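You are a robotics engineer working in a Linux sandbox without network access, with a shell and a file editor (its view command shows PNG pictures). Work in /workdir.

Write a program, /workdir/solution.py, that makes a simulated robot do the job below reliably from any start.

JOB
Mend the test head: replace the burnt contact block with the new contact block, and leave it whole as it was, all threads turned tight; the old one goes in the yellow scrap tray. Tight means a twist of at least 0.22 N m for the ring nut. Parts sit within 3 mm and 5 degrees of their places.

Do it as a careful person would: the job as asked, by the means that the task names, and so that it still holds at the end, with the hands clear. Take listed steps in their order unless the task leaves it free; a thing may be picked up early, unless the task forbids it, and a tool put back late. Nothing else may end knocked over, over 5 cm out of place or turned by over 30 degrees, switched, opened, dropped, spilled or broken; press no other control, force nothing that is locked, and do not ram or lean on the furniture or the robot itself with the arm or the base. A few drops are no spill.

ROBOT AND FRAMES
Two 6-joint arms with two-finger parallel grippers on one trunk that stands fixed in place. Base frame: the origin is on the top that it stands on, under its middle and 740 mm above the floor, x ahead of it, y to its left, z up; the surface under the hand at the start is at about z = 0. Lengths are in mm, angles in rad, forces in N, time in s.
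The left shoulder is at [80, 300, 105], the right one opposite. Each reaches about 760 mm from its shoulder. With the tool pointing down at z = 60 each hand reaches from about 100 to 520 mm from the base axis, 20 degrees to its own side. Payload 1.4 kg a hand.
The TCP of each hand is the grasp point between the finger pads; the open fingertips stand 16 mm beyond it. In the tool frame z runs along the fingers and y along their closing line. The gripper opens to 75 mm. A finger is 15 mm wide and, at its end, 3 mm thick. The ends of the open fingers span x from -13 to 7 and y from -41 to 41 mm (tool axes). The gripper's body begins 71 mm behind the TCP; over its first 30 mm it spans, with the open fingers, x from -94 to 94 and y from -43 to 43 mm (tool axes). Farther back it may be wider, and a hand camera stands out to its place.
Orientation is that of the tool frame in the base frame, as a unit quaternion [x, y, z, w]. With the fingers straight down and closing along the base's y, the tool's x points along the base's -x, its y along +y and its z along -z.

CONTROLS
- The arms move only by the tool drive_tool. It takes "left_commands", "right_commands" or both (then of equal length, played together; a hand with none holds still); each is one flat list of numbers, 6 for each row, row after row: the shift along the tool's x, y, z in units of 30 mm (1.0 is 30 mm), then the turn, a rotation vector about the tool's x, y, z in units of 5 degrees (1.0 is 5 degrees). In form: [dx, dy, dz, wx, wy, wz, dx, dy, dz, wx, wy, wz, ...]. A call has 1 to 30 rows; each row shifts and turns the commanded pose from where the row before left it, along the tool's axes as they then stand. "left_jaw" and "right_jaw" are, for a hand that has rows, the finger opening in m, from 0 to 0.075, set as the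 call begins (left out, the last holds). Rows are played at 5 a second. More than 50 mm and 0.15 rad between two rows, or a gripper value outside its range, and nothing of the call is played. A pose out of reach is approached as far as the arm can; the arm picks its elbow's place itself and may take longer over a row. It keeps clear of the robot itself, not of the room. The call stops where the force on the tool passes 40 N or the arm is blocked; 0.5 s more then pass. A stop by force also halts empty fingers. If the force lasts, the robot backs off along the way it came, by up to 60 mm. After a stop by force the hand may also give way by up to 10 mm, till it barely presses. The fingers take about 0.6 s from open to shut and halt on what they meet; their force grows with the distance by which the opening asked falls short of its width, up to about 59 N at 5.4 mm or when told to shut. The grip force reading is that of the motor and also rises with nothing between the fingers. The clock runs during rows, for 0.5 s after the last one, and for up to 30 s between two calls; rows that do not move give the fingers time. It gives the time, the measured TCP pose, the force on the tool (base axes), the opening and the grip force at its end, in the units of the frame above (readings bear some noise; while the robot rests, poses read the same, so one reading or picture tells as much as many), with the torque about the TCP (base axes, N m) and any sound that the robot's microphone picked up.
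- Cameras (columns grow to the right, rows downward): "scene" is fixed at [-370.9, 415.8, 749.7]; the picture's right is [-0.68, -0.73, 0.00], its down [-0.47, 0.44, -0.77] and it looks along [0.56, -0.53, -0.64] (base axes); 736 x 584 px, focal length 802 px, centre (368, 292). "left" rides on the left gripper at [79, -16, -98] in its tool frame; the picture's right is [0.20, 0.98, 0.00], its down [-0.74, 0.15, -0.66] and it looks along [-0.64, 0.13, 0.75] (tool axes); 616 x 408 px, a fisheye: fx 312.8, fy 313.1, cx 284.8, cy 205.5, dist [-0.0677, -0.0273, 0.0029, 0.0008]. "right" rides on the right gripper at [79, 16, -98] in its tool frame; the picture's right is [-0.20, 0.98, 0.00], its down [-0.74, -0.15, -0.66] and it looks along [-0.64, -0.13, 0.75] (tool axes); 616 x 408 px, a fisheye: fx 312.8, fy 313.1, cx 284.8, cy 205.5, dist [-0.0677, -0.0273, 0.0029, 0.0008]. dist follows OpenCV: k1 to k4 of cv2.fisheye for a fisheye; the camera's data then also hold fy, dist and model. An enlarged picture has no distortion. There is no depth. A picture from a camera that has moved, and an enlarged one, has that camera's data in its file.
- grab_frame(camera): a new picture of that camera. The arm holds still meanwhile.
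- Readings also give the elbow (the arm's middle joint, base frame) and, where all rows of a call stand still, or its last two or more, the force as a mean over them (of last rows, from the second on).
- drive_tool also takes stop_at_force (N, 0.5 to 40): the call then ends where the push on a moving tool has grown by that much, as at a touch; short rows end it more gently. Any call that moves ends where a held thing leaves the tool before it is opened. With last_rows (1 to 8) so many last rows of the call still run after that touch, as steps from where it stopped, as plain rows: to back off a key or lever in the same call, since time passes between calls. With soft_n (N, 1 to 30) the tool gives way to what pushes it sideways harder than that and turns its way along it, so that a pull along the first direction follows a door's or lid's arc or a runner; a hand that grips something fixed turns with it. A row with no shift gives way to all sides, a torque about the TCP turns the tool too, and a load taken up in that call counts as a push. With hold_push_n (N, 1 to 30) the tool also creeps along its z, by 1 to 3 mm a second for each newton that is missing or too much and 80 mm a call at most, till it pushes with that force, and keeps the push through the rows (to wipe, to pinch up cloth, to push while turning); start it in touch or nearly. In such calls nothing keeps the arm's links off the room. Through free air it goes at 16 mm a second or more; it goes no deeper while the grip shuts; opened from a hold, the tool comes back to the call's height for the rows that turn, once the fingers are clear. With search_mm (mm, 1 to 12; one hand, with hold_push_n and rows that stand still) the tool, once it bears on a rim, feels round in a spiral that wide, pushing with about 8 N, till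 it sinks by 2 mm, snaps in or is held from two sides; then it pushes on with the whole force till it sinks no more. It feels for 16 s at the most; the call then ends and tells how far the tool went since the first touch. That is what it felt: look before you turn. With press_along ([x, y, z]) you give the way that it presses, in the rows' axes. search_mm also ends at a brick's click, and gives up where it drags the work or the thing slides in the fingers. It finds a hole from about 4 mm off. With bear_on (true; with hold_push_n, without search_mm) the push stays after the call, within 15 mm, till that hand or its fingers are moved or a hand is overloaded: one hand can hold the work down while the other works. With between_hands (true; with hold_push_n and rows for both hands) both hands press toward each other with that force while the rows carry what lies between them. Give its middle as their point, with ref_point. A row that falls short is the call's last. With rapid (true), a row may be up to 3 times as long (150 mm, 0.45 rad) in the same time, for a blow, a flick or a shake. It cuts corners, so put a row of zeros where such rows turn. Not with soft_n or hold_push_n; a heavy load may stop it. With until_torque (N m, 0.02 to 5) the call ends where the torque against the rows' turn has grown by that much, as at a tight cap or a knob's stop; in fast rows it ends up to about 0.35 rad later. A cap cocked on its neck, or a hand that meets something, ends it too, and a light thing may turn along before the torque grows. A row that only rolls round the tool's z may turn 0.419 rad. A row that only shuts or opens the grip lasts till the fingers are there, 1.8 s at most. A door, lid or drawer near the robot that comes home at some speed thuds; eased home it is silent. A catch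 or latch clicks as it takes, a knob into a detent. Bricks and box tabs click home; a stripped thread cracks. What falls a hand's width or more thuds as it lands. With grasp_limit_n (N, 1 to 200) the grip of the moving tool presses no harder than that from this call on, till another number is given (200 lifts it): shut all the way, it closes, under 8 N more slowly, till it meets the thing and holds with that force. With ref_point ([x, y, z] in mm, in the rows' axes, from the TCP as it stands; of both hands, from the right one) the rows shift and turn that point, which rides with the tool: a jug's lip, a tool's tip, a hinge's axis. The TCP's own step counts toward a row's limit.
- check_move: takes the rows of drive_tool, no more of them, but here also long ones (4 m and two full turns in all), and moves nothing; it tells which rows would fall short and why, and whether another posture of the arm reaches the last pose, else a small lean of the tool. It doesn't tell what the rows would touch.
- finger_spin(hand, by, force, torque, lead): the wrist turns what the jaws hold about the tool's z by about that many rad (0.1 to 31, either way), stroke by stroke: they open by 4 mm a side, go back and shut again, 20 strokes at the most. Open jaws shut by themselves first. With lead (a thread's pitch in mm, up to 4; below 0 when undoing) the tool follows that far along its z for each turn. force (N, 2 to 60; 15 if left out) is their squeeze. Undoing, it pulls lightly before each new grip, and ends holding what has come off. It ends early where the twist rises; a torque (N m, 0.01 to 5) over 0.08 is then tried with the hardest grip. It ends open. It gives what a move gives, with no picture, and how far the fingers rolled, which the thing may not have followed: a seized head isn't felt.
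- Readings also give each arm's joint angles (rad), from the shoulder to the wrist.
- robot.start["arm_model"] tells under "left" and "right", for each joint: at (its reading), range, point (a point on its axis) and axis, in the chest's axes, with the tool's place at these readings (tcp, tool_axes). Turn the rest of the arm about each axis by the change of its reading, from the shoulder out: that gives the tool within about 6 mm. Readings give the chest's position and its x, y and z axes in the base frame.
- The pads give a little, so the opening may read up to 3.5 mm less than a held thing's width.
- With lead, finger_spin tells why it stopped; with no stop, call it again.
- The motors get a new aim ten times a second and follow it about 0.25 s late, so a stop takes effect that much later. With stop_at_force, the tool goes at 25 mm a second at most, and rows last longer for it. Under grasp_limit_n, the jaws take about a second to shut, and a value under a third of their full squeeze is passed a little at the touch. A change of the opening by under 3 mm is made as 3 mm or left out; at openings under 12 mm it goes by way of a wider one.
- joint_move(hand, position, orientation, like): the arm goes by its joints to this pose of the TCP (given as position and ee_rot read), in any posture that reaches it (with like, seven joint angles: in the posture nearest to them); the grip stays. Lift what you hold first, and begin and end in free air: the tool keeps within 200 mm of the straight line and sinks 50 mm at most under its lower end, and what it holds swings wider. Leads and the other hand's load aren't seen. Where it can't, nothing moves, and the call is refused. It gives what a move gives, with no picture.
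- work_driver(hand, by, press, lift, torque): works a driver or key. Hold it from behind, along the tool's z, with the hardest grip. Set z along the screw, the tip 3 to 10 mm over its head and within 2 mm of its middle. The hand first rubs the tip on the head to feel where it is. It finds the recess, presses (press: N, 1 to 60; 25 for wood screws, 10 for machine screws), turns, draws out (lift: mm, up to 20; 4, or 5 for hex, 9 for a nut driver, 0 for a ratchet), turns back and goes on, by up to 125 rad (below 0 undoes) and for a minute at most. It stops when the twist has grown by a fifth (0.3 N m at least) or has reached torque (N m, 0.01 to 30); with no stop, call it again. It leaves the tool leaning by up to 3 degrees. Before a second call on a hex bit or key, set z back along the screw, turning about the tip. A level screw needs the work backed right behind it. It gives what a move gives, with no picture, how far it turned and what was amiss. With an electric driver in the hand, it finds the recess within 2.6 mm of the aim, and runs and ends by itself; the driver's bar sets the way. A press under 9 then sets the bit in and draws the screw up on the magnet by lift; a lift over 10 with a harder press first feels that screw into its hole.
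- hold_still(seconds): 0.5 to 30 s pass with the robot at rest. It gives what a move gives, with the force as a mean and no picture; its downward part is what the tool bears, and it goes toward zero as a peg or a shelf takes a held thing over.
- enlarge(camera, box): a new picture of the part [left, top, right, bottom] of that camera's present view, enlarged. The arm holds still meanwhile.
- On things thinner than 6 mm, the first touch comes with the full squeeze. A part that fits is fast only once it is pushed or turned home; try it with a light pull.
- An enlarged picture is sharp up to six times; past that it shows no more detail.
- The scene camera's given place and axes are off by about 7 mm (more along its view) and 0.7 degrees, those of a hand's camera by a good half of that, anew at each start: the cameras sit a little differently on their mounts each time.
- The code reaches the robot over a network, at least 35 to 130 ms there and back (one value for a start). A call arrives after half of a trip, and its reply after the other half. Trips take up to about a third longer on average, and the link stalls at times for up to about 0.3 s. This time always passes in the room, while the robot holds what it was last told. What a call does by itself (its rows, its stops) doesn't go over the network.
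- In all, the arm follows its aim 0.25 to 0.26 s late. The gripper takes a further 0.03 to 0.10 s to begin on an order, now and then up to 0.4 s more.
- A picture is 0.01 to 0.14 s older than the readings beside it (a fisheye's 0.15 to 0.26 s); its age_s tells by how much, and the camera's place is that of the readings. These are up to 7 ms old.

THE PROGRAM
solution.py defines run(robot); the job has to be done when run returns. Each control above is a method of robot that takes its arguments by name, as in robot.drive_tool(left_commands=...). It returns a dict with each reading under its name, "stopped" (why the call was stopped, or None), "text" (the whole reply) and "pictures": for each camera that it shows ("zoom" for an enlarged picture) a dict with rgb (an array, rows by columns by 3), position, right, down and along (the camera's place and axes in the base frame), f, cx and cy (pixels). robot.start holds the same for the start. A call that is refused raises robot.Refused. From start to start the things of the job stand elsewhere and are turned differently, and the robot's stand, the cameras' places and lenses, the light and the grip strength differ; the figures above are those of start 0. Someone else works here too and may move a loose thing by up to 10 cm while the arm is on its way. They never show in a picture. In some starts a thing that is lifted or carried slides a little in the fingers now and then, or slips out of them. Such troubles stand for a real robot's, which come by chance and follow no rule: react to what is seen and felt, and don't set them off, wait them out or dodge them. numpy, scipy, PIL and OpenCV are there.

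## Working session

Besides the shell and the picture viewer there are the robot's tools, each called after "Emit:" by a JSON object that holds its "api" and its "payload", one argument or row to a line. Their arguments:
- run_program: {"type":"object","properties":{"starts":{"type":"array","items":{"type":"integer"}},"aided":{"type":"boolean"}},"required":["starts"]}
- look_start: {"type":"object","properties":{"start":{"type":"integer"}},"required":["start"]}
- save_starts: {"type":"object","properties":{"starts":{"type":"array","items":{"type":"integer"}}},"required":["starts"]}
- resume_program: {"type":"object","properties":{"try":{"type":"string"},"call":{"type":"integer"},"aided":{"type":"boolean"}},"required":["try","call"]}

Start 0 reads:
time_s: 0.0
left_position: [395.5, 299.5, 108.8]
left_ee_rot: [0.002, 1.0, 0.001, -0.014]
left_ft_force: [0.2, 0.3, 0.7]
left_moment: [0.01, 0.02, 0.03]
left_width: 75.1
left_grasp_force: 0.1
left_joint angles: [0.002, 0.447, 0.0, 1.346, 1.377, 1.573, -0.002]
left_elbow: [194.2, 300.0, 343.0]
right_position: [398.6, -296.5, 120.4]
right_ee_rot: [0.002, 1.0, 0.003, -0.011]
right_ft_force: [0.0, 0.5, 0.5]
right_moment: [0.01, 0.0, -0.01]
right_width: 75.1
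right_grasp_force: 0.2
right_joint angles: [0.007, 0.456, 0.0, 1.285, 1.424, 1.566, 0.01]
right_elbow: [196.0, -299.0, 341.8]
chest position: [-0.1, -0.0, 105.0]
chest axes: [[1.0, 0.0, 0.0], [0.0, 1.0, 0.0], [0.0, 0.0, 1.0]]
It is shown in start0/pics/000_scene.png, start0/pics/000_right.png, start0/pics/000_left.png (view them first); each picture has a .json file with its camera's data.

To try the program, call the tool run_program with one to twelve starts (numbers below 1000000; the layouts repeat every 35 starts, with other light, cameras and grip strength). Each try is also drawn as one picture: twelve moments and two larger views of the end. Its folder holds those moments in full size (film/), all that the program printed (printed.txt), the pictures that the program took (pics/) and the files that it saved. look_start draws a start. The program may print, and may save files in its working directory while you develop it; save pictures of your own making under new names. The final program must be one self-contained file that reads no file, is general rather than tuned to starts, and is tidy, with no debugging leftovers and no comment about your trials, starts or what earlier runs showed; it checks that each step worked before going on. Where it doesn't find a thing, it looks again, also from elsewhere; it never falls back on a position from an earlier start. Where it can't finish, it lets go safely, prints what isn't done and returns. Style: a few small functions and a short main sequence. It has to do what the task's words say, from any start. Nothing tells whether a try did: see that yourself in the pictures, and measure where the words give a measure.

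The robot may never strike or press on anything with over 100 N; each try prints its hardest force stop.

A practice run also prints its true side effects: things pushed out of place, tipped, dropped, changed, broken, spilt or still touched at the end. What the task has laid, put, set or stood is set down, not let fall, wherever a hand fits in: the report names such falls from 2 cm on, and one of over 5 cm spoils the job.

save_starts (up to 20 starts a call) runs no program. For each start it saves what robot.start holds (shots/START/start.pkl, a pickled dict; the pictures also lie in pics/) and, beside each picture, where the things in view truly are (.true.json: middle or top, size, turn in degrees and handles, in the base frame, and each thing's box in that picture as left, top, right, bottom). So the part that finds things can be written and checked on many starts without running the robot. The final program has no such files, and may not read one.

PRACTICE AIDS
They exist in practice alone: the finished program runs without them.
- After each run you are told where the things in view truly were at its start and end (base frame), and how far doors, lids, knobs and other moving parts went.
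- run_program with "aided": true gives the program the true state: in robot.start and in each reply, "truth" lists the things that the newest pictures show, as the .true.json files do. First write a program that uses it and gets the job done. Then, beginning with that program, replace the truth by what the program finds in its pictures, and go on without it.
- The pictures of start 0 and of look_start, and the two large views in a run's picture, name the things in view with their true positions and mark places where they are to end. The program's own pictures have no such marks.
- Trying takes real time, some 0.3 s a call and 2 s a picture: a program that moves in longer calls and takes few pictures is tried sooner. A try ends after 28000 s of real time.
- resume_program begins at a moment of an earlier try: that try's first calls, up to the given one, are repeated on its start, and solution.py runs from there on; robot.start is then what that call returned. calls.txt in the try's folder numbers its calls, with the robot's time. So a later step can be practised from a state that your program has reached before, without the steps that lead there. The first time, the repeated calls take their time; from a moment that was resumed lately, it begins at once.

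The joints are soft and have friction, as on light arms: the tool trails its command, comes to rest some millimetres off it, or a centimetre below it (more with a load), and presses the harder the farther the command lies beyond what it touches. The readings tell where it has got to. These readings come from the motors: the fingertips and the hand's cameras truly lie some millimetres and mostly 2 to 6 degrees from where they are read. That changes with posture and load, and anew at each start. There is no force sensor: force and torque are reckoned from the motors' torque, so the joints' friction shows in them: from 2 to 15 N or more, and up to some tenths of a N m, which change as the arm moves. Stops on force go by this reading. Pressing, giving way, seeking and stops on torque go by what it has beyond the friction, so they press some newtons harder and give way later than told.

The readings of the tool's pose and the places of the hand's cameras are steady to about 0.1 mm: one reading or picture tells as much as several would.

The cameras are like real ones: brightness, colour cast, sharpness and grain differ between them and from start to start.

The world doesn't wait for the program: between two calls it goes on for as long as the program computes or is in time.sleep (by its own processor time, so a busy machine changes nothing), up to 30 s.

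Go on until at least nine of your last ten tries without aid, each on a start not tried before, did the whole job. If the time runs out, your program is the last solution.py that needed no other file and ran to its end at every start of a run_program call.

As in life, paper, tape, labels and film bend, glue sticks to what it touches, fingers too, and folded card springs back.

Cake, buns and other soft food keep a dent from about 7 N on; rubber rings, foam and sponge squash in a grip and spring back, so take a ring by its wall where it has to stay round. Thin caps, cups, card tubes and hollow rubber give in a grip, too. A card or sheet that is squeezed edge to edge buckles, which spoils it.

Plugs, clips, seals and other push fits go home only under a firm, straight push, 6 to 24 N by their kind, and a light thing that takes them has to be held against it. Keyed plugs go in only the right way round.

```bash
cd /workdir; ls -laR . | head -50; cat start0/pics/*.json; nproc; free -g; python3 -V
```

```text
.:
total 16
drwxr-xr-x  4 agent agent 4096 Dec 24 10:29 .
drwxr-xr-x 22 root  root  4096 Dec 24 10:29 ..
drwxr-xr-x  2 agent agent 4096 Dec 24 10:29 pics
drwxr-xr-x  3 agent agent 4096 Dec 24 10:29 start0

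./pics:
total 8
drwxr-xr-x 2 agent agent 4096 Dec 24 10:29 .
drwxr-xr-x 4 agent agent 4096 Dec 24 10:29 ..

./start0:
total 12
drwxr-xr-x 3 agent agent 4096 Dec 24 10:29 .
drwxr-xr-x 4 agent agent 4096 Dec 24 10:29 ..
drwxr-xr-x 2 agent agent 4096 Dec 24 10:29 pics

./start0/pics:
total 1212
drwxr-xr-x 2 agent agent   4096 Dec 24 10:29 .
drwxr-xr-x 3 agent agent   4096 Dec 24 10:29 ..
-rw-r--r-- 1 agent agent    269 Jan  1  1970 000_left.json
-rw-r--r-- 1 agent agent 267991 Jan  1  1970 000_left.png
-rw-r--r-- 1 agent agent    273 Jan  1  1970 000_right.json
-rw-r--r-- 1 agent agent 251099 Jan  1  1970 000_right.png
-rw-r--r-- 1 agent agent    196 Jan  1  1970 000_scene.json
-rw-r--r-- 1 agent agent 694281 Jan  1  1970 000_scene.png
{"position": [319.6, 283.6, 208.7], "right": [-0.2006, 0.9796, 0.0074], "down": [0.7563, 0.15, 0.6368], "along": [0.6228, 0.1333, -0.771], "f": 312.8, "cx": 284.8, "cy": 205.5, "fy": 313.1, "dist": [-0.0677, -0.0273, 0.0029, 0.0008], "model": "fisheye", "age_s": 0.184}{"position": [321.1, -280.8, 220.8], "right": [0.2061, 0.9785, 0.0002], "down": [0.753, -0.1588, 0.6386], "along": [0.6249, -0.1315, -0.7695], "f": 312.8, "cx": 284.8, "cy": 205.5, "fy": 313.1, "dist": [-0.0677, -0.0273, 0.0029, 0.0008], "model": "fisheye", "age_s": 0.173}{"position": [-370.9, 415.8, 749.7], "right": [-0.6844, -0.7291, 0.0], "down": [-0.4665, 0.4379, -0.7685], "along": [0.5603, -0.526, -0.6399], "f": 802.3, "cx": 368.0, "cy": 292.0, "age_s": 0.118}2
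               total        used        free      shared  buff/cache   available
Mem:               3           0           3           0           0           3
Swap:              0           0           0
Python 3.13.15
```

View /workdir/start0/pics/000_scene.png

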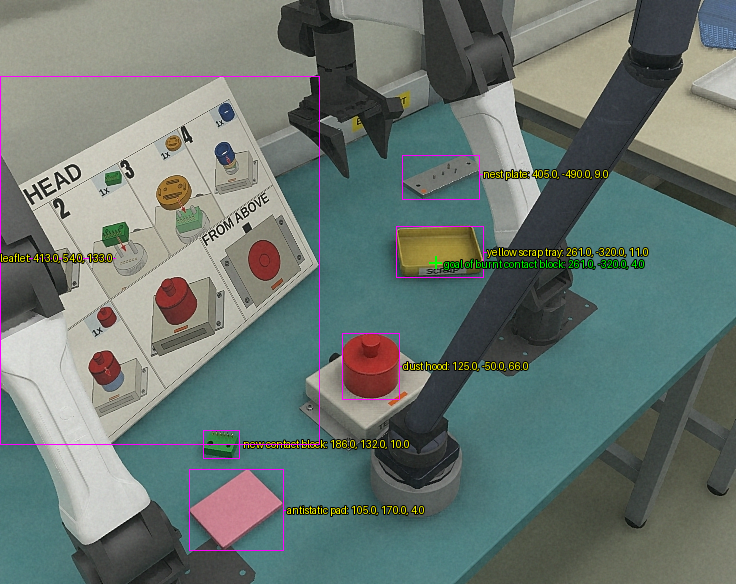

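View /workdir/start0/pics/000_right.png

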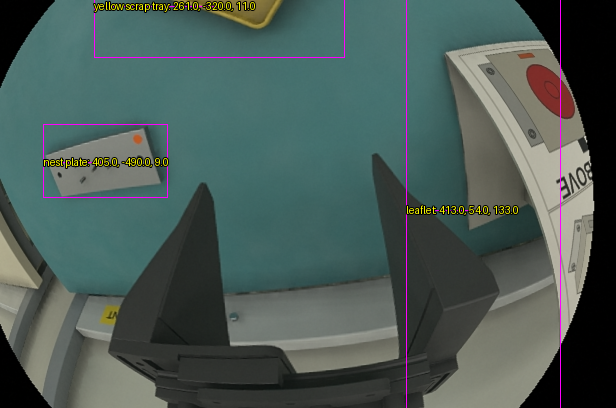

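View /workdir/start0/pics/000_left.png

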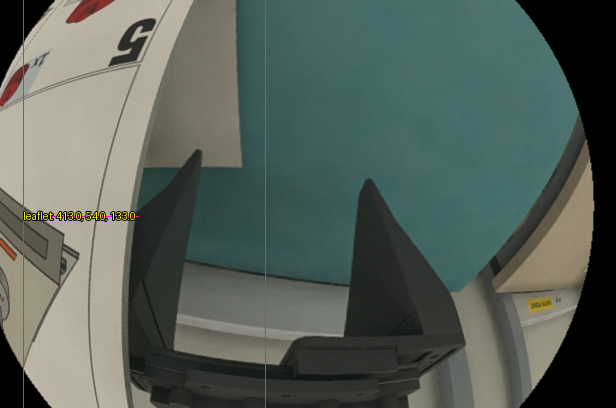

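Emit:
{"api": "save_starts", "payload": {
  "starts": [0,1,2,3,4,5,6,7,8,9,10,11,12,13,14,15,16,17,18,19]
}}

```text
shots/0: start.pkl, pics/000_scene.true.json, pics/000_right.true.json, pics/000_left.true.json
shots/1: start.pkl, pics/000_scene.true.json, pics/000_right.true.json, pics/000_left.true.json
shots/2: start.pkl, pics/000_scene.true.json, pics/000_right.true.json, pics/000_left.true.json
shots/3: start.pkl, pics/000_scene.true.json, pics/000_right.true.json, pics/000_left.true.json
shots/4: start.pkl, pics/000_scene.true.json, pics/000_right.true.json, pics/000_left.true.json
shots/5: start.pkl, pics/000_scene.true.json, pics/000_right.true.json, pics/000_left.true.json
shots/6: start.pkl, pics/000_scene.true.json, pics/000_right.true.json, pics/000_left.true.json
shots/7: start.pkl, pics/000_scene.true.json, pics/000_right.true.json, pics/000_left.true.json
shots/8: start.pkl, pics/000_scene.true.json, pics/000_right.true.json, pics/000_left.true.json
shots/9: start.pkl, pics/000_scene.true.json, pics/000_right.true.json, pics/000_left.true.json
shots/10: start.pkl, pics/000_scene.true.json, pics/000_right.true.json, pics/000_left.true.json
shots/11: start.pkl, pics/000_scene.true.json, pics/000_right.true.json, pics/000_left.true.json
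shots/12: start.pkl, pics/000_scene.true.json, pics/000_right.true.json, pics/000_left.true.json
shots/13: start.pkl, pics/000_scene.true.json, pics/000_right.true.json, pics/000_left.true.json
shots/14: start.pkl, pics/000_scene.true.json, pics/000_right.true.json, pics/000_left.true.json
shots/15: start.pkl, pics/000_scene.true.json, pics/000_right.true.json, pics/000_left.true.json
shots/16: start.pkl, pics/000_scene.true.json, pics/000_right.true.json, pics/000_left.true.json
shots/17: start.pkl, pics/000_scene.true.json, pics/000_right.true.json, pics/000_left.true.json
shots/18: start.pkl, pics/000_scene.true.json, pics/000_right.true.json, pics/000_left.true.json
shots/19: start.pkl, pics/000_scene.true.json, pics/000_right.true.json, pics/000_left.true.json
```

Emit:
{"api": "look_start", "payload": {
  "start": 1
}}

```text
time_s: 0.0
left_position: [396.5, 296.4, 119.0]
left_ee_rot: [-0.001, 1.0, -0.002, -0.009]
left_ft_force: [-0.4, 1.2, 0.2]
left_moment: [-0.01, 0.0, -0.01]
left_width: 75.0
left_grasp_force: 0.0
left_joint angles: [0.009, 0.442, 0.0, 1.311, 1.407, 1.567, 0.01]
left_elbow: [193.0, 299.0, 343.9]
right_position: [397.5, -295.9, 124.4]
right_ee_rot: [0.0, 1.0, 0.004, -0.009]
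right_ft_force: [0.8, 0.5, 0.2]
right_moment: [0.01, -0.01, 0.01]
right_width: 75.0
right_grasp_force: 0.2
right_joint angles: [0.007, 0.447, 0.0, 1.281, 1.429, 1.564, 0.007]
right_elbow: [194.1, -299.1, 343.1]
chest position: [-0.0, 0.2, 105.1]
chest axes: [[1.0, 0.0, 0.0], [0.0, 1.0, 0.0], [0.0, 0.0, 1.0]]
pictures: runs/002_start1/pics/000_scene.png, runs/002_start1/pics/000_right.png, runs/002_start1/pics/000_left.png
```

```bash
cd /workdir; cat shots/0/pics/000_scene.true.json; echo; python3 -c "
import pickle
d=pickle.load(open('shots/0/start.pkl','rb'))
for k,v in d.items():
    if k!='pictures': print(k, v)
print({k:(list(v.keys())) for k,v in d['pictures'].items()})
"; pip list 2>/dev/null
```

```text
{"time_s": 0.0, "things": [{"name": "new contact block", "centre": [186.0, 132.0, 10.0], "size": [34.0, 24.0, 21.0], "yaw": 36.0, "tilt": 0, "foot_top_z": [0.0, 21.0], "box": [203, 430, 239, 458]}, {"name": "dust hood", "centre": [125.0, -50.0, 66.0], "size": [68.0, 68.0, 64.0], "yaw": -90.0, "tilt": 0, "foot_top_z": [34.0, 99.0], "box": [342, 333, 399, 399]}, {"name": "yellow scrap tray", "top": [261.0, -320.0, 4.0], "size": [112.0, 86.0], "yaw": -129.0}, {"name": "yellow scrap tray", "centre": [261.0, -320.0, 11.0], "size": [120.0, 95.0, 22.0], "yaw": -129.0, "tilt": 0, "foot_top_z": [0.0, 22.0], "box": [396, 226, 483, 277]}, {"name": "nest plate", "centre": [405.0, -490.0, 9.0], "size": [142.0, 54.0, 17.0], "yaw": -96.0, "tilt": 0, "foot_top_z": [0.0, 17.0], "box": [402, 155, 479, 199]}, {"name": "leaflet", "centre": [413.0, 54.0, 133.0], "size": [420.0, 193.0, 265.0], "yaw": -78.0, "tilt": 0, "foot_top_z": [0.0, 265.0], "box": [0, 76, 319, 444]}, {"name": "antistatic pad", "centre": [105.0, 170.0, 4.0], "size": [80.0, 64.0, 8.0], "yaw": -90.0, "tilt": 0, "foot_top_z":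 [0.0, 8.0], "box": [189, 469, 283, 550]}]}
stopped None
text time_s: 0.0
left_position: [395.5, 299.5, 108.8]
left_ee_rot: [0.002, 1.0, 0.001, -0.014]
left_ft_force: [0.2, 0.3, 0.7]
left_moment: [0.01, 0.02, 0.03]
left_width: 75.1
left_grasp_force: 0.1
left_joint angles: [0.002, 0.447, 0.0, 1.346, 1.377, 1.573, -0.002]
left_elbow: [194.2, 300.0, 343.0]
right_position: [398.6, -296.5, 120.4]
right_ee_rot: [0.002, 1.0, 0.003, -0.011]
right_ft_force: [0.0, 0.5, 0.5]
right_moment: [0.01, 0.0, -0.01]
right_width: 75.1
right_grasp_force: 0.2
right_joint angles: [0.007, 0.456, 0.0, 1.285, 1.424, 1.566, 0.01]
right_elbow: [196.0, -299.0, 341.8]
chest position: [-0.1, -0.0, 105.0]
chest axes: [[1.0, 0.0, 0.0], [0.0, 1.0, 0.0], [0.0, 0.0, 1.0]]
time_s 0.0
left_position [395.5, 299.5, 108.8]
left_ee_rot [0.002, 1.0, 0.001, -0.014]
left_ft_force [0.2, 0.3, 0.7]
left_moment [0.01, 0.02, 0.03]
left_width 75.1
left_grasp_force 0.1
left_joint angles [0.002, 0.447, 0.0, 1.346, 1.377, 1.573, -0.002]
left_elbow [194.2, 300.0, 343.0]
right_position [398.6, -296.5, 120.4]
right_ee_rot [0.002, 1.0, 0.003, -0.011]
right_ft_force [0.0, 0.5, 0.5]
right_moment [0.01, 0.0, -0.01]
right_width 75.1
right_grasp_force 0.2
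right_joint angles [0.007, 0.456, 0.0, 1.285, 1.424, 1.566, 0.01]
right_elbow [196.0, -299.0, 341.8]
chest position [-0.1, -0.0, 105.0]
chest axes [[1.0, 0.0, 0.0], [0.0, 1.0, 0.0], [0.0, 0.0, 1.0]]
arm_model {'left': {'at': [0.00209, 0.4468, 0.0, 1.34495, 1.37741, 1.57324, -0.00087], 'range': [[-2.58309, 3.01942], [-1.53589, 2.05949], [0.0, 0.0], [0.03491, 3.05433], [-1.53589, 1.53589], [0.03491, 3.10669], [-2.05949, 2.05949]], 'point': [[60.0, 300.0, -40.9], [80.0, 299.9, 0.0], [80.0, 299.9, 0.0], [194.1, 299.7, 238.1], [446.3, 299.1, 243.0], [483.7, 299.1, 167.9], [443.2, 299.3, 133.7]], 'axis': [[0.0, 0.0, -1.0], [0.0022, 1.0, 0.0], [0.0, 0.0, 0.0], [0.0022, 1.0, 0.0], [0.0022, 1.0, 0.0], [0.9996, -0.0022, -0.0276], [0.0276, -0.0025, 0.9996]], 'slides': [False, False, False, False, False, False, False], 'tcp': [395.7, 299.7, 4.0], 'tool_axes': [[-0.9996, 0.0031, 0.0276], [0.0031, 1.0, 0.0024], [-0.0276, 0.0025, -0.9996]]}, 'right': {'at': [0.00663, 0.45605, 0.0, 1.28474, 1.42419, 1.56521, 0.01047], 'range': [[-2.58309, 3.01942], [-1.53589, 2.05949], [0.0, 0.0], [0.03491, 3.05433], [-1.53589, 1.53589], [0.03491, 3.10669], [-2.05949, 2.05949]], 'point': [[60.0, -300.0, -40.9], [80.0, -299.8, 0.0], [80.0, -299.8, 0.0], [196.3, -299.1, 237.0], [447.9, -297.4, 254.7], [485.6, -297.2, 179.8], [445.3, -297.3, 145.4]], 'axis': [[0.0, 0.0, 1.0], [-0.0066, 1.0, 0.0], [0.0, 0.0, 0.0], [-0.0066, 1.0, 0.0], [-0.0066, 1.0, 0.0], [-0.9997, -0.0066, 0.0235], [-0.0235, 0.0054, -0.9997]], 'slides': [False, False, False, False, False, False, False], 'tcp': [398.3, -296.4, 15.5], 'tool_axes': [[-0.9997, 0.0038, 0.0235], [0.0039, 1.0, 0.0053], [-0.0235, 0.0054, -0.9997]]}}
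{'scene': ['position', 'right', 'down', 'along', 'f', 'cx', 'cy', 'age_s', 'rgb'], 'right': ['position', 'right', 'down', 'along', 'f', 'cx', 'cy', 'fy', 'dist', 'model', 'age_s', 'rgb'], 'left': ['position', 'right', 'down', 'along', 'f', 'cx', 'cy', 'fy', 'dist', 'model', 'age_s', 'rgb']}
```

View /workdir/runs/002_start1/pics/000_scene.png

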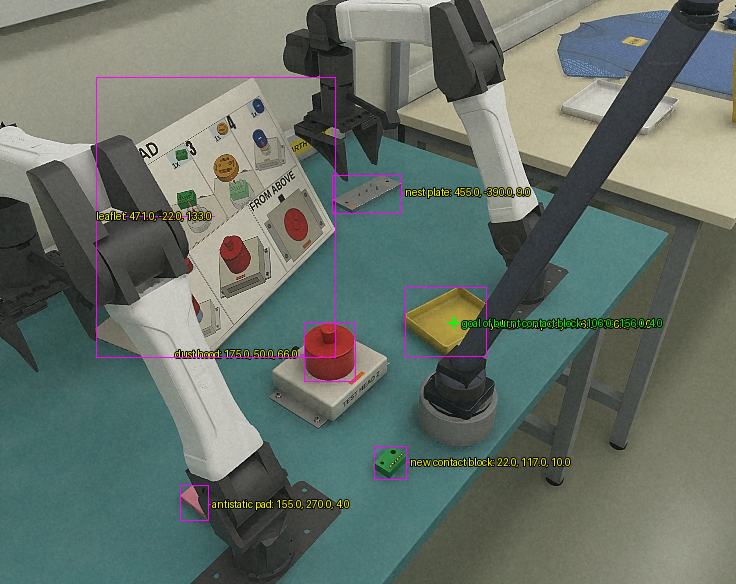

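Emit:
{"api": "save_starts", "payload": {
  "starts": [20,21,22,23,24,25,26,27,28,29,30,31,32,33,34]
}}

```text
shots/20: start.pkl, pics/000_scene.true.json, pics/000_right.true.json, pics/000_left.true.json
shots/21: start.pkl, pics/000_scene.true.json, pics/000_right.true.json, pics/000_left.true.json
shots/22: start.pkl, pics/000_scene.true.json, pics/000_right.true.json, pics/000_left.true.json
shots/23: start.pkl, pics/000_scene.true.json, pics/000_right.true.json, pics/000_left.true.json
shots/24: start.pkl, pics/000_scene.true.json, pics/000_right.true.json, pics/000_left.true.json
shots/25: start.pkl, pics/000_scene.true.json, pics/000_right.true.json, pics/000_left.true.json
shots/26: start.pkl, pics/000_scene.true.json, pics/000_right.true.json, pics/000_left.true.json
shots/27: start.pkl, pics/000_scene.true.json, pics/000_right.true.json, pics/000_left.true.json
shots/28: start.pkl, pics/000_scene.true.json, pics/000_right.true.json, pics/000_left.true.json
shots/29: start.pkl, pics/000_scene.true.json, pics/000_right.true.json, pics/000_left.true.json
shots/30: start.pkl, pics/000_scene.true.json, pics/000_right.true.json, pics/000_left.true.json
shots/31: start.pkl, pics/000_scene.true.json, pics/000_right.true.json, pics/000_left.true.json
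shots/32: start.pkl, pics/000_scene.true.json, pics/000_right.true.json, pics/000_left.true.json
shots/33: start.pkl, pics/000_scene.true.json, pics/000_right.true.json, pics/000_left.true.json
shots/34: start.pkl, pics/000_scene.true.json, pics/000_right.true.json, pics/000_left.true.json
```

```bash
cd /workdir; mkdir -p dev; cat > dev/tab.py <<'E'
import json,pickle,glob
import numpy as np
from PIL import Image
ims=[]
for s in range(35):
    th={}
    for c in ['scene','left','right']:
        for t in json.load(open(f'shots/{s}/pics/000_{c}.true.json'))['things']:
            if 'centre' in t: th.setdefault(t['name'],(t,c))
    d=pickle.load(open(f'shots/{s}/start.pkl','rb'))
    print(s,' | '.join(f"{n[:7]}{'' if c=='scene' else '*'} {t['centre'][0]:.0f},{t['centre'][1]:.0f} y{t['yaw']:.0f} {'x'.join(str(int(v)) for v in t['size']) if s<3 or n[:3] in('new','dus') else ''}" for n,(t,c) in sorted(th.items())))
    ims.append(d['pictures']['scene']['rgb'])
for k in range(0,35,9):
    g=ims[k:k+9]
    while len(g)<9: g.append(g[0]*0)
    Image.fromarray(np.vstack([np.hstack(g[i:i+3]) for i in (0,3,6)])).save(f'dev/sheet{k//9}.png')
E
python3 dev/tab.py
```

```text
0 antista 105,170 y-90 80x64x8 | dust ho 125,-50 y-90 68x68x64 | leaflet 413,54 y-78 420x193x265 | nest pl 405,-490 y-96 142x54x17 | new con 186,132 y36 34x24x21 | yellow  261,-320 y-129 120x95x22
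1 antista 155,270 y-90 80x64x8 | dust ho 175,50 y-90 68x68x64 | leaflet 471,-22 y-79 420x193x265 | nest pl 455,-390 y-95 142x54x17 | new con 22,117 y-91 34x24x21 | yellow  106,-156 y-104 120x95x22
2 antista 240,176 y-116 80x64x8 | dust ho 175,0 y-90 68x68x64 | leaflet 495,28 y-77 420x193x265 | nest pl 455,-440 y-95 142x54x17 | new con 255,145 y-82 34x24x21 | yellow  206,-208 y-64 120x95x22
3 antista 155,320 y-90  | dust ho 175,100 y-90 68x68x64 | leaflet 415,82 y-93  | nest pl 455,-340 y-95  | new con 186,-59 y54 34x24x21 | yellow  225,-195 y-68 
4 antista 155,420 y-90  | dust ho 175,200 y-90 68x68x64 | leaflet 430,196 y-87  | nest pl 455,-240 y-95  | new con 58,115 y-30 34x24x21 | yellow  218,-66 y-69 
5 antista 155,320 y-90  | dust ho 175,100 y-90 68x68x64 | leaflet 472,56 y-105  | nest pl 455,-340 y-95  | new con 263,201 y-27 34x24x21 | yellow  195,-159 y-52 
6 antista 155,170 y-90  | dust ho 175,-50 y-90 68x68x64 | leaflet 411,48 y-105  | nest pl 455,-490 y-95  | new con 229,99 y91 34x24x21 | yellow  341,-276 y-87 
7 antista 155,320 y-90  | dust ho 175,100 y-90 68x68x64 | leaflet 499,51 y-98  | nest pl 455,-340 y-95  | new con 333,256 y166 34x24x21 | yellow  181,-167 y-107 
8 antista 155,20 y-90  | dust ho 175,-200 y-90 68x68x64 | leaflet 487,-282 y-98  | nest pl 455,-640 y-95  | new con 179,-82 y-50 34x24x21 | yellow  141,-484 y-122 
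9 antista 155,320 y-90  | dust ho 175,100 y-90 68x68x64 | leaflet 440,98 y-94  | nest pl 455,-340 y-95  | new con 239,312 y-120 34x24x21 | yellow  151,-96 y-92 
10 antista 155,320 y-90  | dust ho 175,100 y-90 68x68x64 | leaflet 500,23 y-105  | nest pl 455,-340 y-95  | new con 310,104 y108 34x24x21 | yellow  157,-92 y-104 
11 dust ho 175,0 y-90 68x68x64 | leaflet 471,-20 y-105  | nest pl 455,-440 y-95  | new con 69,151 y71 34x24x21 | yellow  237,-270 y-69 
12 antista 155,420 y-90  | dust ho 175,200 y-90 68x68x64 | leaflet 449,292 y-74  | nest pl 455,-240 y-95  | new con 103,509 y-152 34x24x21 | yellow  254,-67 y-108 
13 antista 155,220 y-90  | dust ho 175,0 y-90 68x68x64 | leaflet 460,-2 y-87  | nest pl 455,-440 y-95  | new con 292,0 y90 34x24x21 | yellow  253,-268 y-90 
14 antista 155,320 y-90  | dust ho 175,100 y-90 68x68x64 | leaflet 467,108 y-72  | nest pl 455,-340 y-95  | new con 228,354 y156 34x24x21 | yellow  218,-176 y-81 
15 antista 155,320 y-90  | dust ho 175,100 y-90 68x68x64 | leaflet 485,97 y-106  | nest pl 455,-340 y-95  | new con 187,228 y65 34x24x21 | yellow  147,-113 y-72 
16 antista 155,120 y-90  | dust ho 175,-100 y-90 68x68x64 | leaflet 455,-138 y-93  | nest pl 455,-540 y-95  | new con 12,100 y53 34x24x21 | yellow  256,-282 y-128 
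17 antista 155,220 y-90  | dust ho 175,0 y-90 68x68x64 | leaflet 418,76 y-102  | nest pl 455,-440 y-95  | new con 94,123 y101 34x24x21 | yellow  260,-294 y-126 
18 antista 155,320 y-90  | dust ho 175,100 y-90 68x68x64 | leaflet 490,-5 y-78  | nest pl 455,-340 y-95  | new con 293,277 y-3 34x24x21 | yellow  142,-119 y-93 
19 antista 155,320 y-90  | dust ho 175,100 y-90 68x68x64 | leaflet 462,171 y-92  | nest pl 455,-340 y-95  | new con 273,301 y125 34x24x21 | yellow  221,-163 y-69 
20 antista 155,320 y-90  | dust ho 175,100 y-90 68x68x64 | leaflet 484,128 y-86  | nest pl 455,-340 y-95  | new con 310,76 y0 34x24x21 | yellow  154,-175 y-76 
21 antista 155,20 y-90  | dust ho 175,-200 y-90 68x68x64 | leaflet 466,-146 y-85  | nest pl 455,-640 y-95  | new con 98,-59 y179 34x24x21 | yellow  147,-487 y-78 
22 antista 155,120 y-90  | dust ho 175,-100 y-90 68x68x64 | leaflet 444,-151 y-89  | nest pl 455,-540 y-95  | new con 233,141 y-15 34x24x21 | yellow  238,-269 y-84 
23 antista 155,420 y-90  | dust ho 175,200 y-90 68x68x64 | leaflet 403,300 y-76  | nest pl 455,-240 y-95  | new con 195,350 y39 34x24x21 | yellow  159,11 y-62 
24 antista 155,20 y-90  | dust ho 175,-200 y-90 68x68x64 | leaflet 470,-276 y-72  | nest pl 455,-640 y-95  | new con 34,-78 y-150 34x24x21 | yellow  189,-502 y-71 
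25 antista 155,320 y-90  | dust ho 175,100 y-90 68x68x64 | leaflet 511,55 y-83  | nest pl 455,-340 y-95  | new con 333,67 y63 34x24x21 | yellow  161,-155 y-69 
26 dust ho 175,50 y-90 68x68x64 | leaflet 481,-25 y-84  | nest pl 455,-390 y-95  | new con 280,70 y-150 34x24x21 | yellow  171,-193 y-100 
27 antista 155,220 y-90  | dust ho 175,0 y-90 68x68x64 | leaflet 482,-117 y-103  | nest pl 455,-440 y-95  | new con 97,133 y121 34x24x21 | yellow  177,-191 y-75 
28 antista 155,220 y-90  | dust ho 175,0 y-90 68x68x64 | leaflet 482,-82 y-83  | nest pl 455,-440 y-95  | new con 278,185 y92 34x24x21 | yellow  191,-249 y-105 
29 antista 155,20 y-90  | dust ho 175,-200 y-90 68x68x64 | leaflet 502,-242 y-101  | nest pl 455,-640 y-95  | new con 62,-111 y-54 34x24x21 | yellow  127,-419 y-88 
30 antista 155,170 y-90  | dust ho 175,-50 y-90 68x68x64 | leaflet 377,78 y-100  | nest pl 455,-490 y-95  | new con 51,135 y-173 34x24x21 | yellow  286,-248 y-54 
31 antista 155,320 y-90  | dust ho 175,100 y-90 68x68x64 | leaflet 489,55 y-77  | nest pl 455,-340 y-95  | new con 287,139 y-26 34x24x21 | yellow  204,-176 y-119 
32 antista 155,320 y-90  | dust ho 175,100 y-90 68x68x64 | leaflet 495,81 y-81  | nest pl 455,-340 y-95  | new con 264,234 y-95 34x24x21 | yellow  168,-193 y-77 
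33 dust ho 125,50 y-90 68x68x64 | leaflet 441,39 y-72  | nest pl 405,-390 y-95  | new con 9,174 y6 34x24x21 | yellow  133,-136 y-90 
34 antista 67,432 y-60  | dust ho 175,200 y-90 68x68x64 | leaflet 444,265 y-91  | nest pl 455,-240 y-95  | new con 49,487 y112 34x24x21 | yellow  206,-29 y-110 
```

View /workdir/dev/sheet0.png

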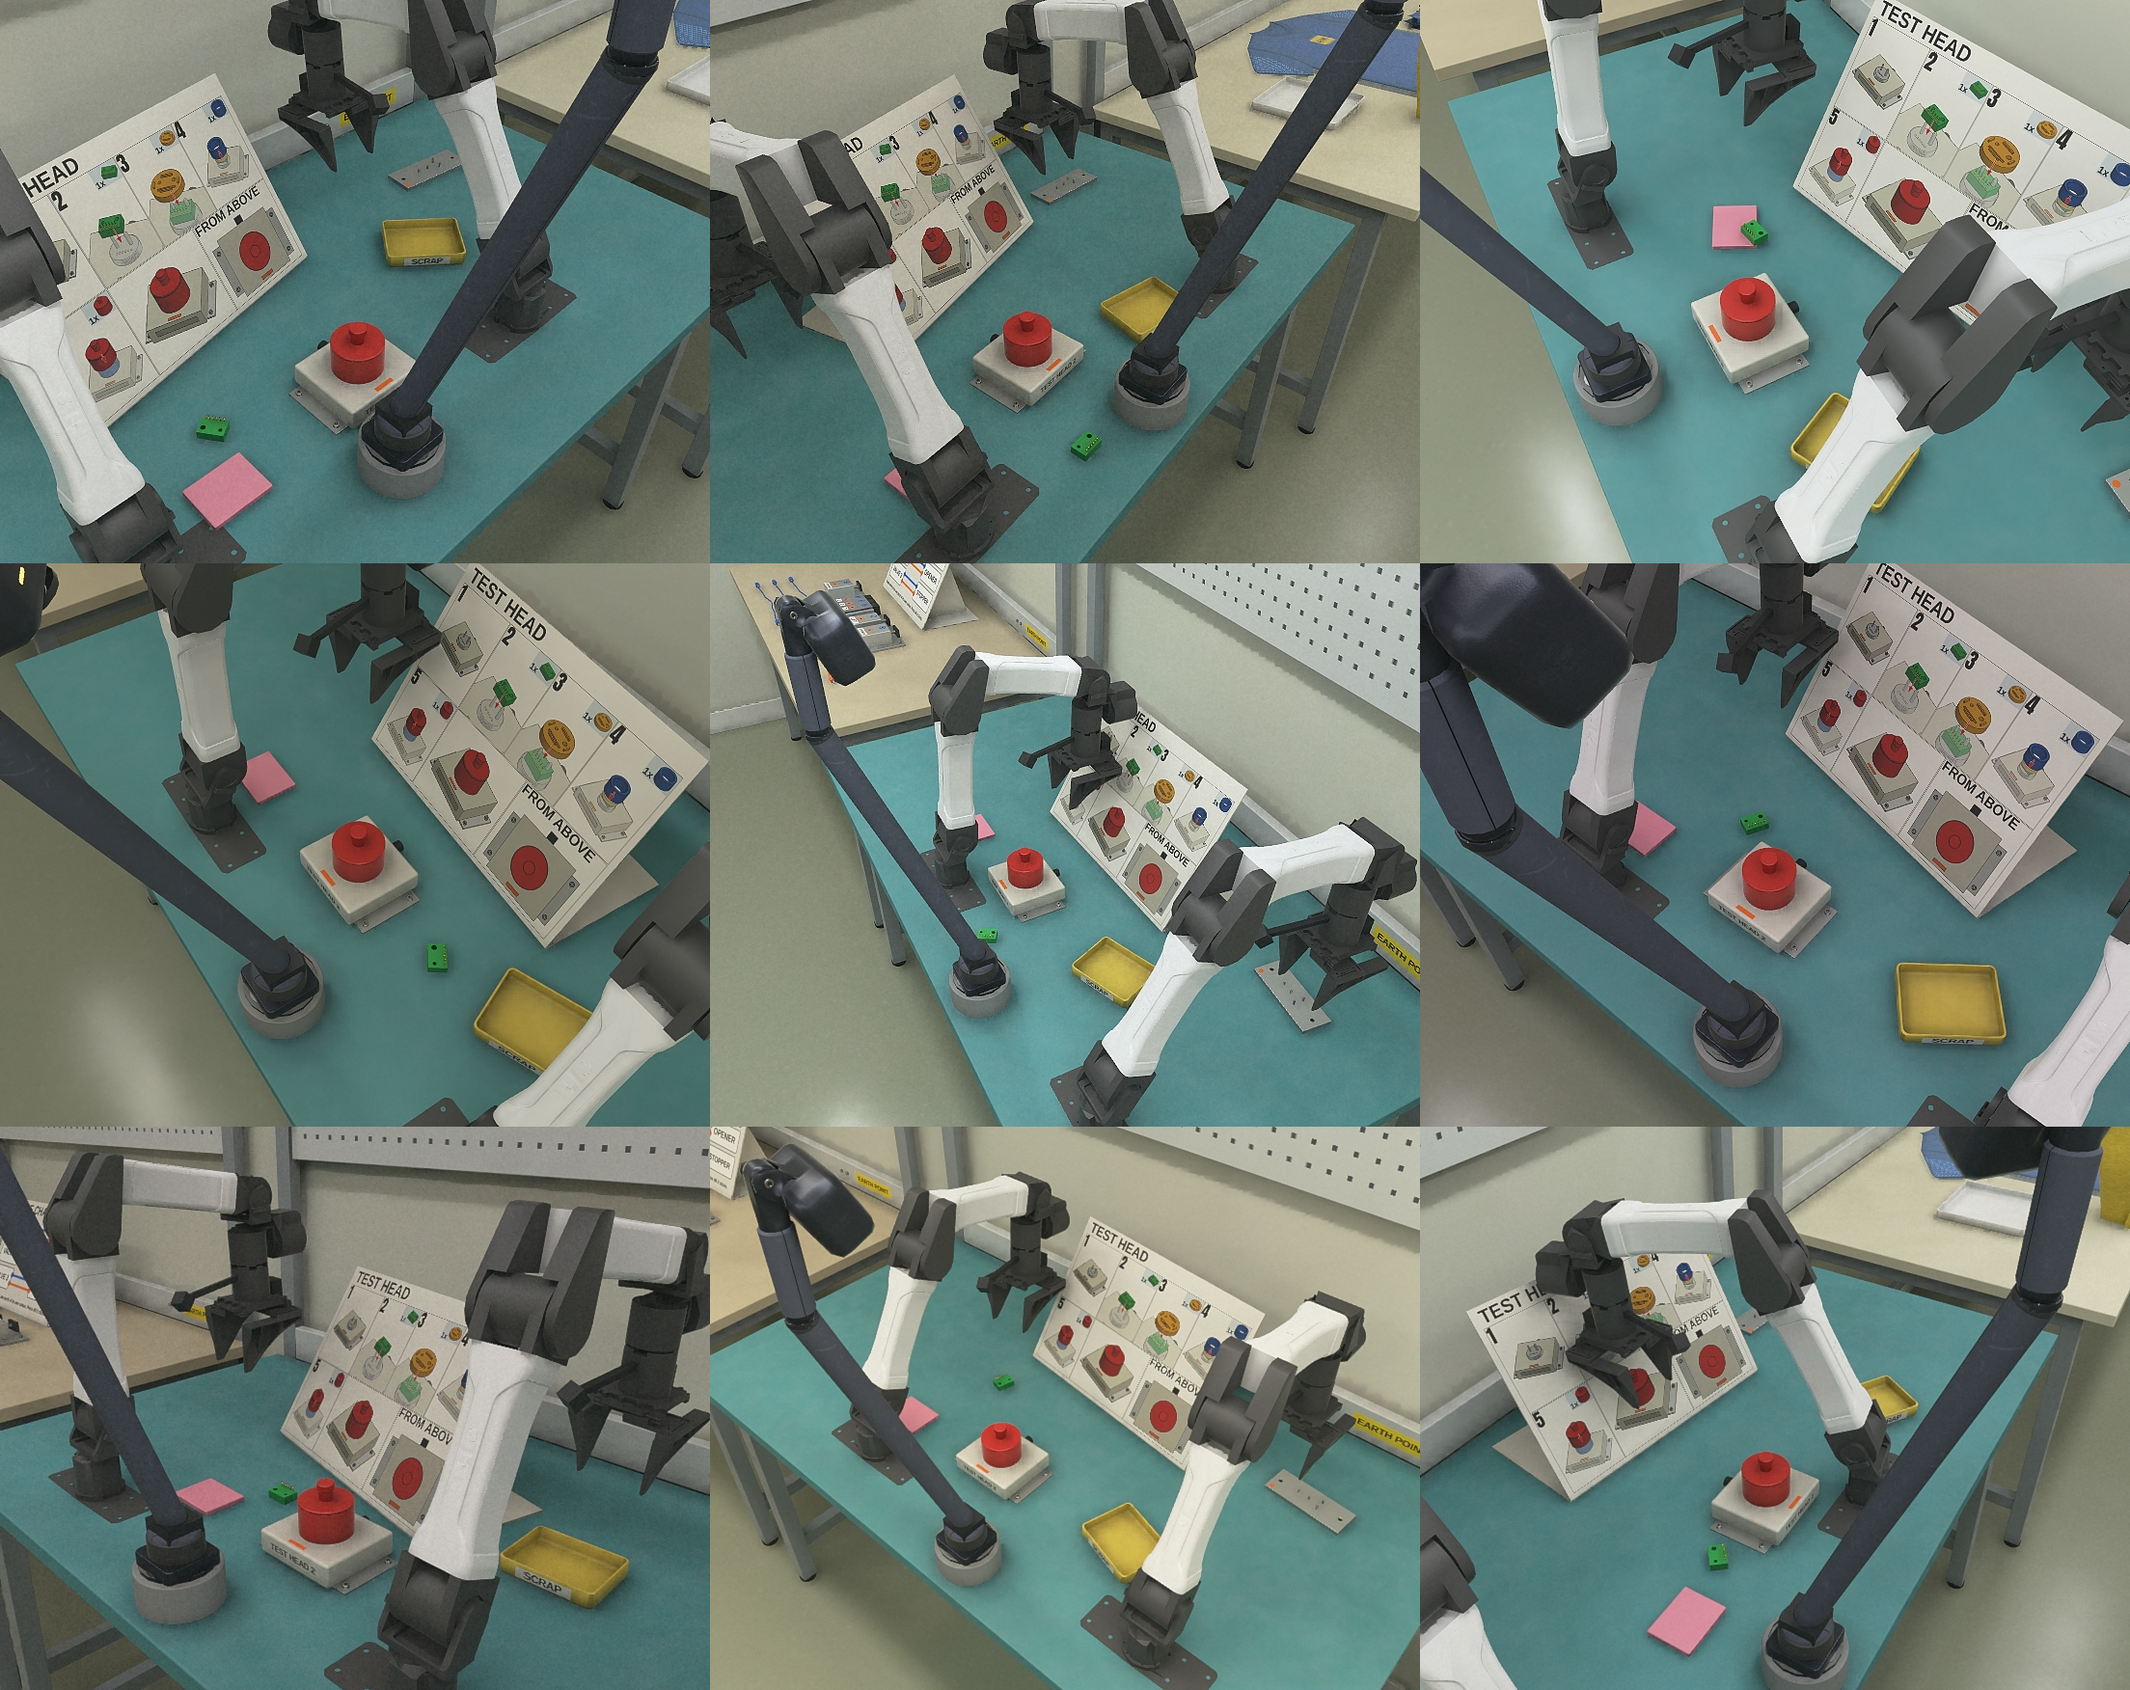

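```bash
cd /workdir; cat > solution.py <<'E'
def run(robot):
    for box in ([370,0,736,400],[400,20,540,130],[470,60,610,170],[520,120,660,230],[590,170,730,280],[380,110,520,220],[420,160,560,270],[490,240,630,350],[290,240,450,390],[420,380,490,440]):
        r=robot.enlarge(camera="scene", box=box)
        print(r["text"]); print({k:v for k,v in r["pictures"]["zoom"].items() if k!="rgb"}, r["pictures"]["zoom"]["rgb"].shape)
E
```

```text
(no output)
```

Emit:
{"api": "run_program", "payload": {
  "starts": [3],
  "aided": true
}}

```text
start 3: the program ran to its end; ended at 1 s after 10 calls; force stops 0; side effects: none; picture: runs/004_start3/film.png
truly, at the start (base frame, mm): new contact block middle [186.0, -59.0, 10.0], turned 54.0 degrees; dust hood middle [175.0, 100.0, 66.0], turned -90.0 degrees; yellow scrap tray top [225.0, -195.0, 4.0], turned -68.0 degrees; nest plate middle [455.0, -340.0, 9.0], turned -95.0 degrees; antistatic pad middle [155.0, 320.0, 4.0], turned -90.0 degrees; yellow scrap tray middle [225.0, -195.0, 11.0], turned -68.0 degrees; leaflet middle [415.0, 82.0, 133.0], turned -93.0 degrees
truly, at the end (base frame, mm): new contact block middle [186.0, -59.0, 10.0], turned 54.0 degrees; dust hood middle [175.0, 100.0, 66.0], turned -90.0 degrees; yellow scrap tray top [225.0, -195.0, 4.0], turned -68.0 degrees; nest plate middle [455.0, -340.0, 9.0], turned -95.0 degrees; antistatic pad middle [155.0, 320.0, 4.0], turned -90.0 degrees; yellow scrap tray middle [225.0, -195.0, 11.0], turned -68.0 degrees; leaflet middle [415.0, 82.0, 133.0], turned -93.0 degrees
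55, -0.5943]), 'along': array([ 0.3337,  0.4918, -0.8042]), 'f': 4217.6, 'cx': -168.2, 'cy': 1432.8, 'age_s': 0.121} (584, 736, 3)
5.26 times; it has an f, cx and cy of its own
{'position': array([-153.6, -386.2,  859.8]), 'right': array([ 0.8275, -0.5615,  0.    ]), 'down': array([-0.4516, -0.6655, -0.5943]), 'along': array([ 0.3337,  0.4918, -0.8042]), 'f': 4217.6, 'cx': -536.2, 'cy': 1222.5, 'age_s': 0.104} (584, 736, 3)
5.26 times; it has an f, cx and cy of its own
{'position': array([-153.6, -386.2,  859.8]), 'right': array([ 0.8275, -0.5615,  0.    ]), 'down': array([-0.4516, -0.6655, -0.5943]), 'along': array([ 0.3337,  0.4918, -0.8042]), 'f': 4217.6, 'cx': -799.1, 'cy': 907.1, 'age_s': 0.121} (584, 736, 3)
5.26 times; it has an f, cx and cy of its own
{'position': array([-153.6, -386.2,  859.8]), 'right': array([ 0.8275, -0.5615,  0.    ]), 'down': array([-0.4516, -0.6655, -0.5943]), 'along': array([ 0.3337,  0.4918, -0.8042]), 'f': 4217.6, 'cx': -1167.1, 'cy': 644.2, 'age_s': 0.124} (584, 736, 3)
5.26 times; it has an f, cx and cy of its own
{'position': array([-153.6, -386.2,  859.8]), 'right': array([ 0.8275, -0.5615,  0.    ]), 'down': array([-0.4516, -0.6655, -0.5943]), 'along': array([ 0.3337,  0.4918, -0.8042]), 'f': 4217.6, 'cx': -63.1, 'cy': 959.7, 'age_s': 0.108} (584, 736, 3)
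5.26 times; it has an f, cx and cy of its own
{'position': array([-153.6, -386.2,  859.8]), 'right': array([ 0.8275, -0.5615,  0.    ]), 'down': array([-0.4516, -0.6655, -0.5943]), 'along': array([ 0.3337,  0.4918, -0.8042]), 'f': 4217.6, 'cx': -273.4, 'cy': 696.8, 'age_s': 0.101} (584, 736, 3)
5.26 times; it has an f, cx and cy of its own
{'position': array([-153.6, -386.2,  859.8]), 'right': array([ 0.8275, -0.5615,  0.    ]), 'down': array([-0.4516, -0.6655, -0.5943]), 'along': array([ 0.3337,  0.4918, -0.8042]), 'f': 4217.6, 'cx': -641.4, 'cy': 276.2, 'age_s': 0.118} (584, 736, 3)
3.89 times; it has an f, cx and cy of its own
{'position': array([-153.6, -386.2,  859.8]), 'right': array([ 0.8275, -0.5615,  0.    ]), 'down': array([-0.4516, -0.6655, -0.5943]), 'along': array([ 0.3337,  0.4918, -0.8042]), 'f': 3123.5, 'cx': 360.2, 'cy': 202.5, 'age_s': 0.121} (584, 736, 3)
9.73 times; it has an f, cx and cy of its own
{'position': array([-153.6, -386.2,  859.8]), 'right': array([ 0.8275, -0.5615,  0.    ]), 'down': array([-0.4516, -0.6655, -0.5943]), 'along': array([ 0.3337,  0.4918, -0.8042]), 'f': 7808.7, 'cx': -478.8, 'cy': -856.5, 'age_s': 0.115} (584, 736, 3)
```

```bash
cd /workdir; ls -R runs/004_start3 | head -60; cat runs/004_start3/calls.txt; cat > dev/mont.py <<'E'
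import sys,glob
import numpy as np
from PIL import Image, ImageDraw
def mont(files,out,cols=3,w=None):
    ims=[Image.open(f).convert('RGB') for f in files]
    W=w or max(i.width for i in ims)
    ims=[i.resize((W,int(i.height*W/i.width)),Image.LANCZOS) if w else i for i in ims]
    H=max(i.height for i in ims)
    rows=(len(ims)+cols-1)//cols
    M=Image.new('RGB',(W*cols,H*rows))
    for k,(i,f) in enumerate(zip(ims,files)):
        ImageDraw.Draw(i).text((3,3),f.split('/')[-1],fill=(255,255,0))
        M.paste(i,((k%cols)*W,(k//cols)*H))
    M.save(out)
if __name__=='__main__':
    out,cols,w=sys.argv[1],int(sys.argv[2]),int(sys.argv[3])
    mont(sys.argv[4:],out,cols,w or None)
E
python3 dev/mont.py dev/m.png 3 0 $(ls runs/004_start3/pics/*zoom.png | tail -9)
```

```text
runs/004_start3:
calls.txt
film
film.png
pics
printed.txt
solution.py

runs/004_start3/film:
00_0s.png
01_0s.png
02_0s.png
03_0s.png
04_0s.png
05_0s.png
06_1s.png
07_1s.png
08_1s.png
09_1s.png
10_1s.png
11_1s.png

runs/004_start3/pics:
000_left.json
000_left.png
000_right.json
000_right.png
000_scene.json
000_scene.png
001_zoom.json
001_zoom.png
002_zoom.json
002_zoom.png
003_zoom.json
003_zoom.png
004_zoom.json
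004_zoom.png
005_zoom.json
005_zoom.png
006_zoom.json
006_zoom.png
007_zoom.json
007_zoom.png
008_zoom.json
008_zoom.png
009_zoom.json
009_zoom.png
010_zoom.json
010_zoom.png
1 0.1 s enlarge
2 0.1 s enlarge
3 0.2 s enlarge
4 0.2 s enlarge
5 0.3 s enlarge
6 0.3 s enlarge
7 0.4 s enlarge
8 0.5 s enlarge
9 0.5 s enlarge
10 0.6 s enlarge
```

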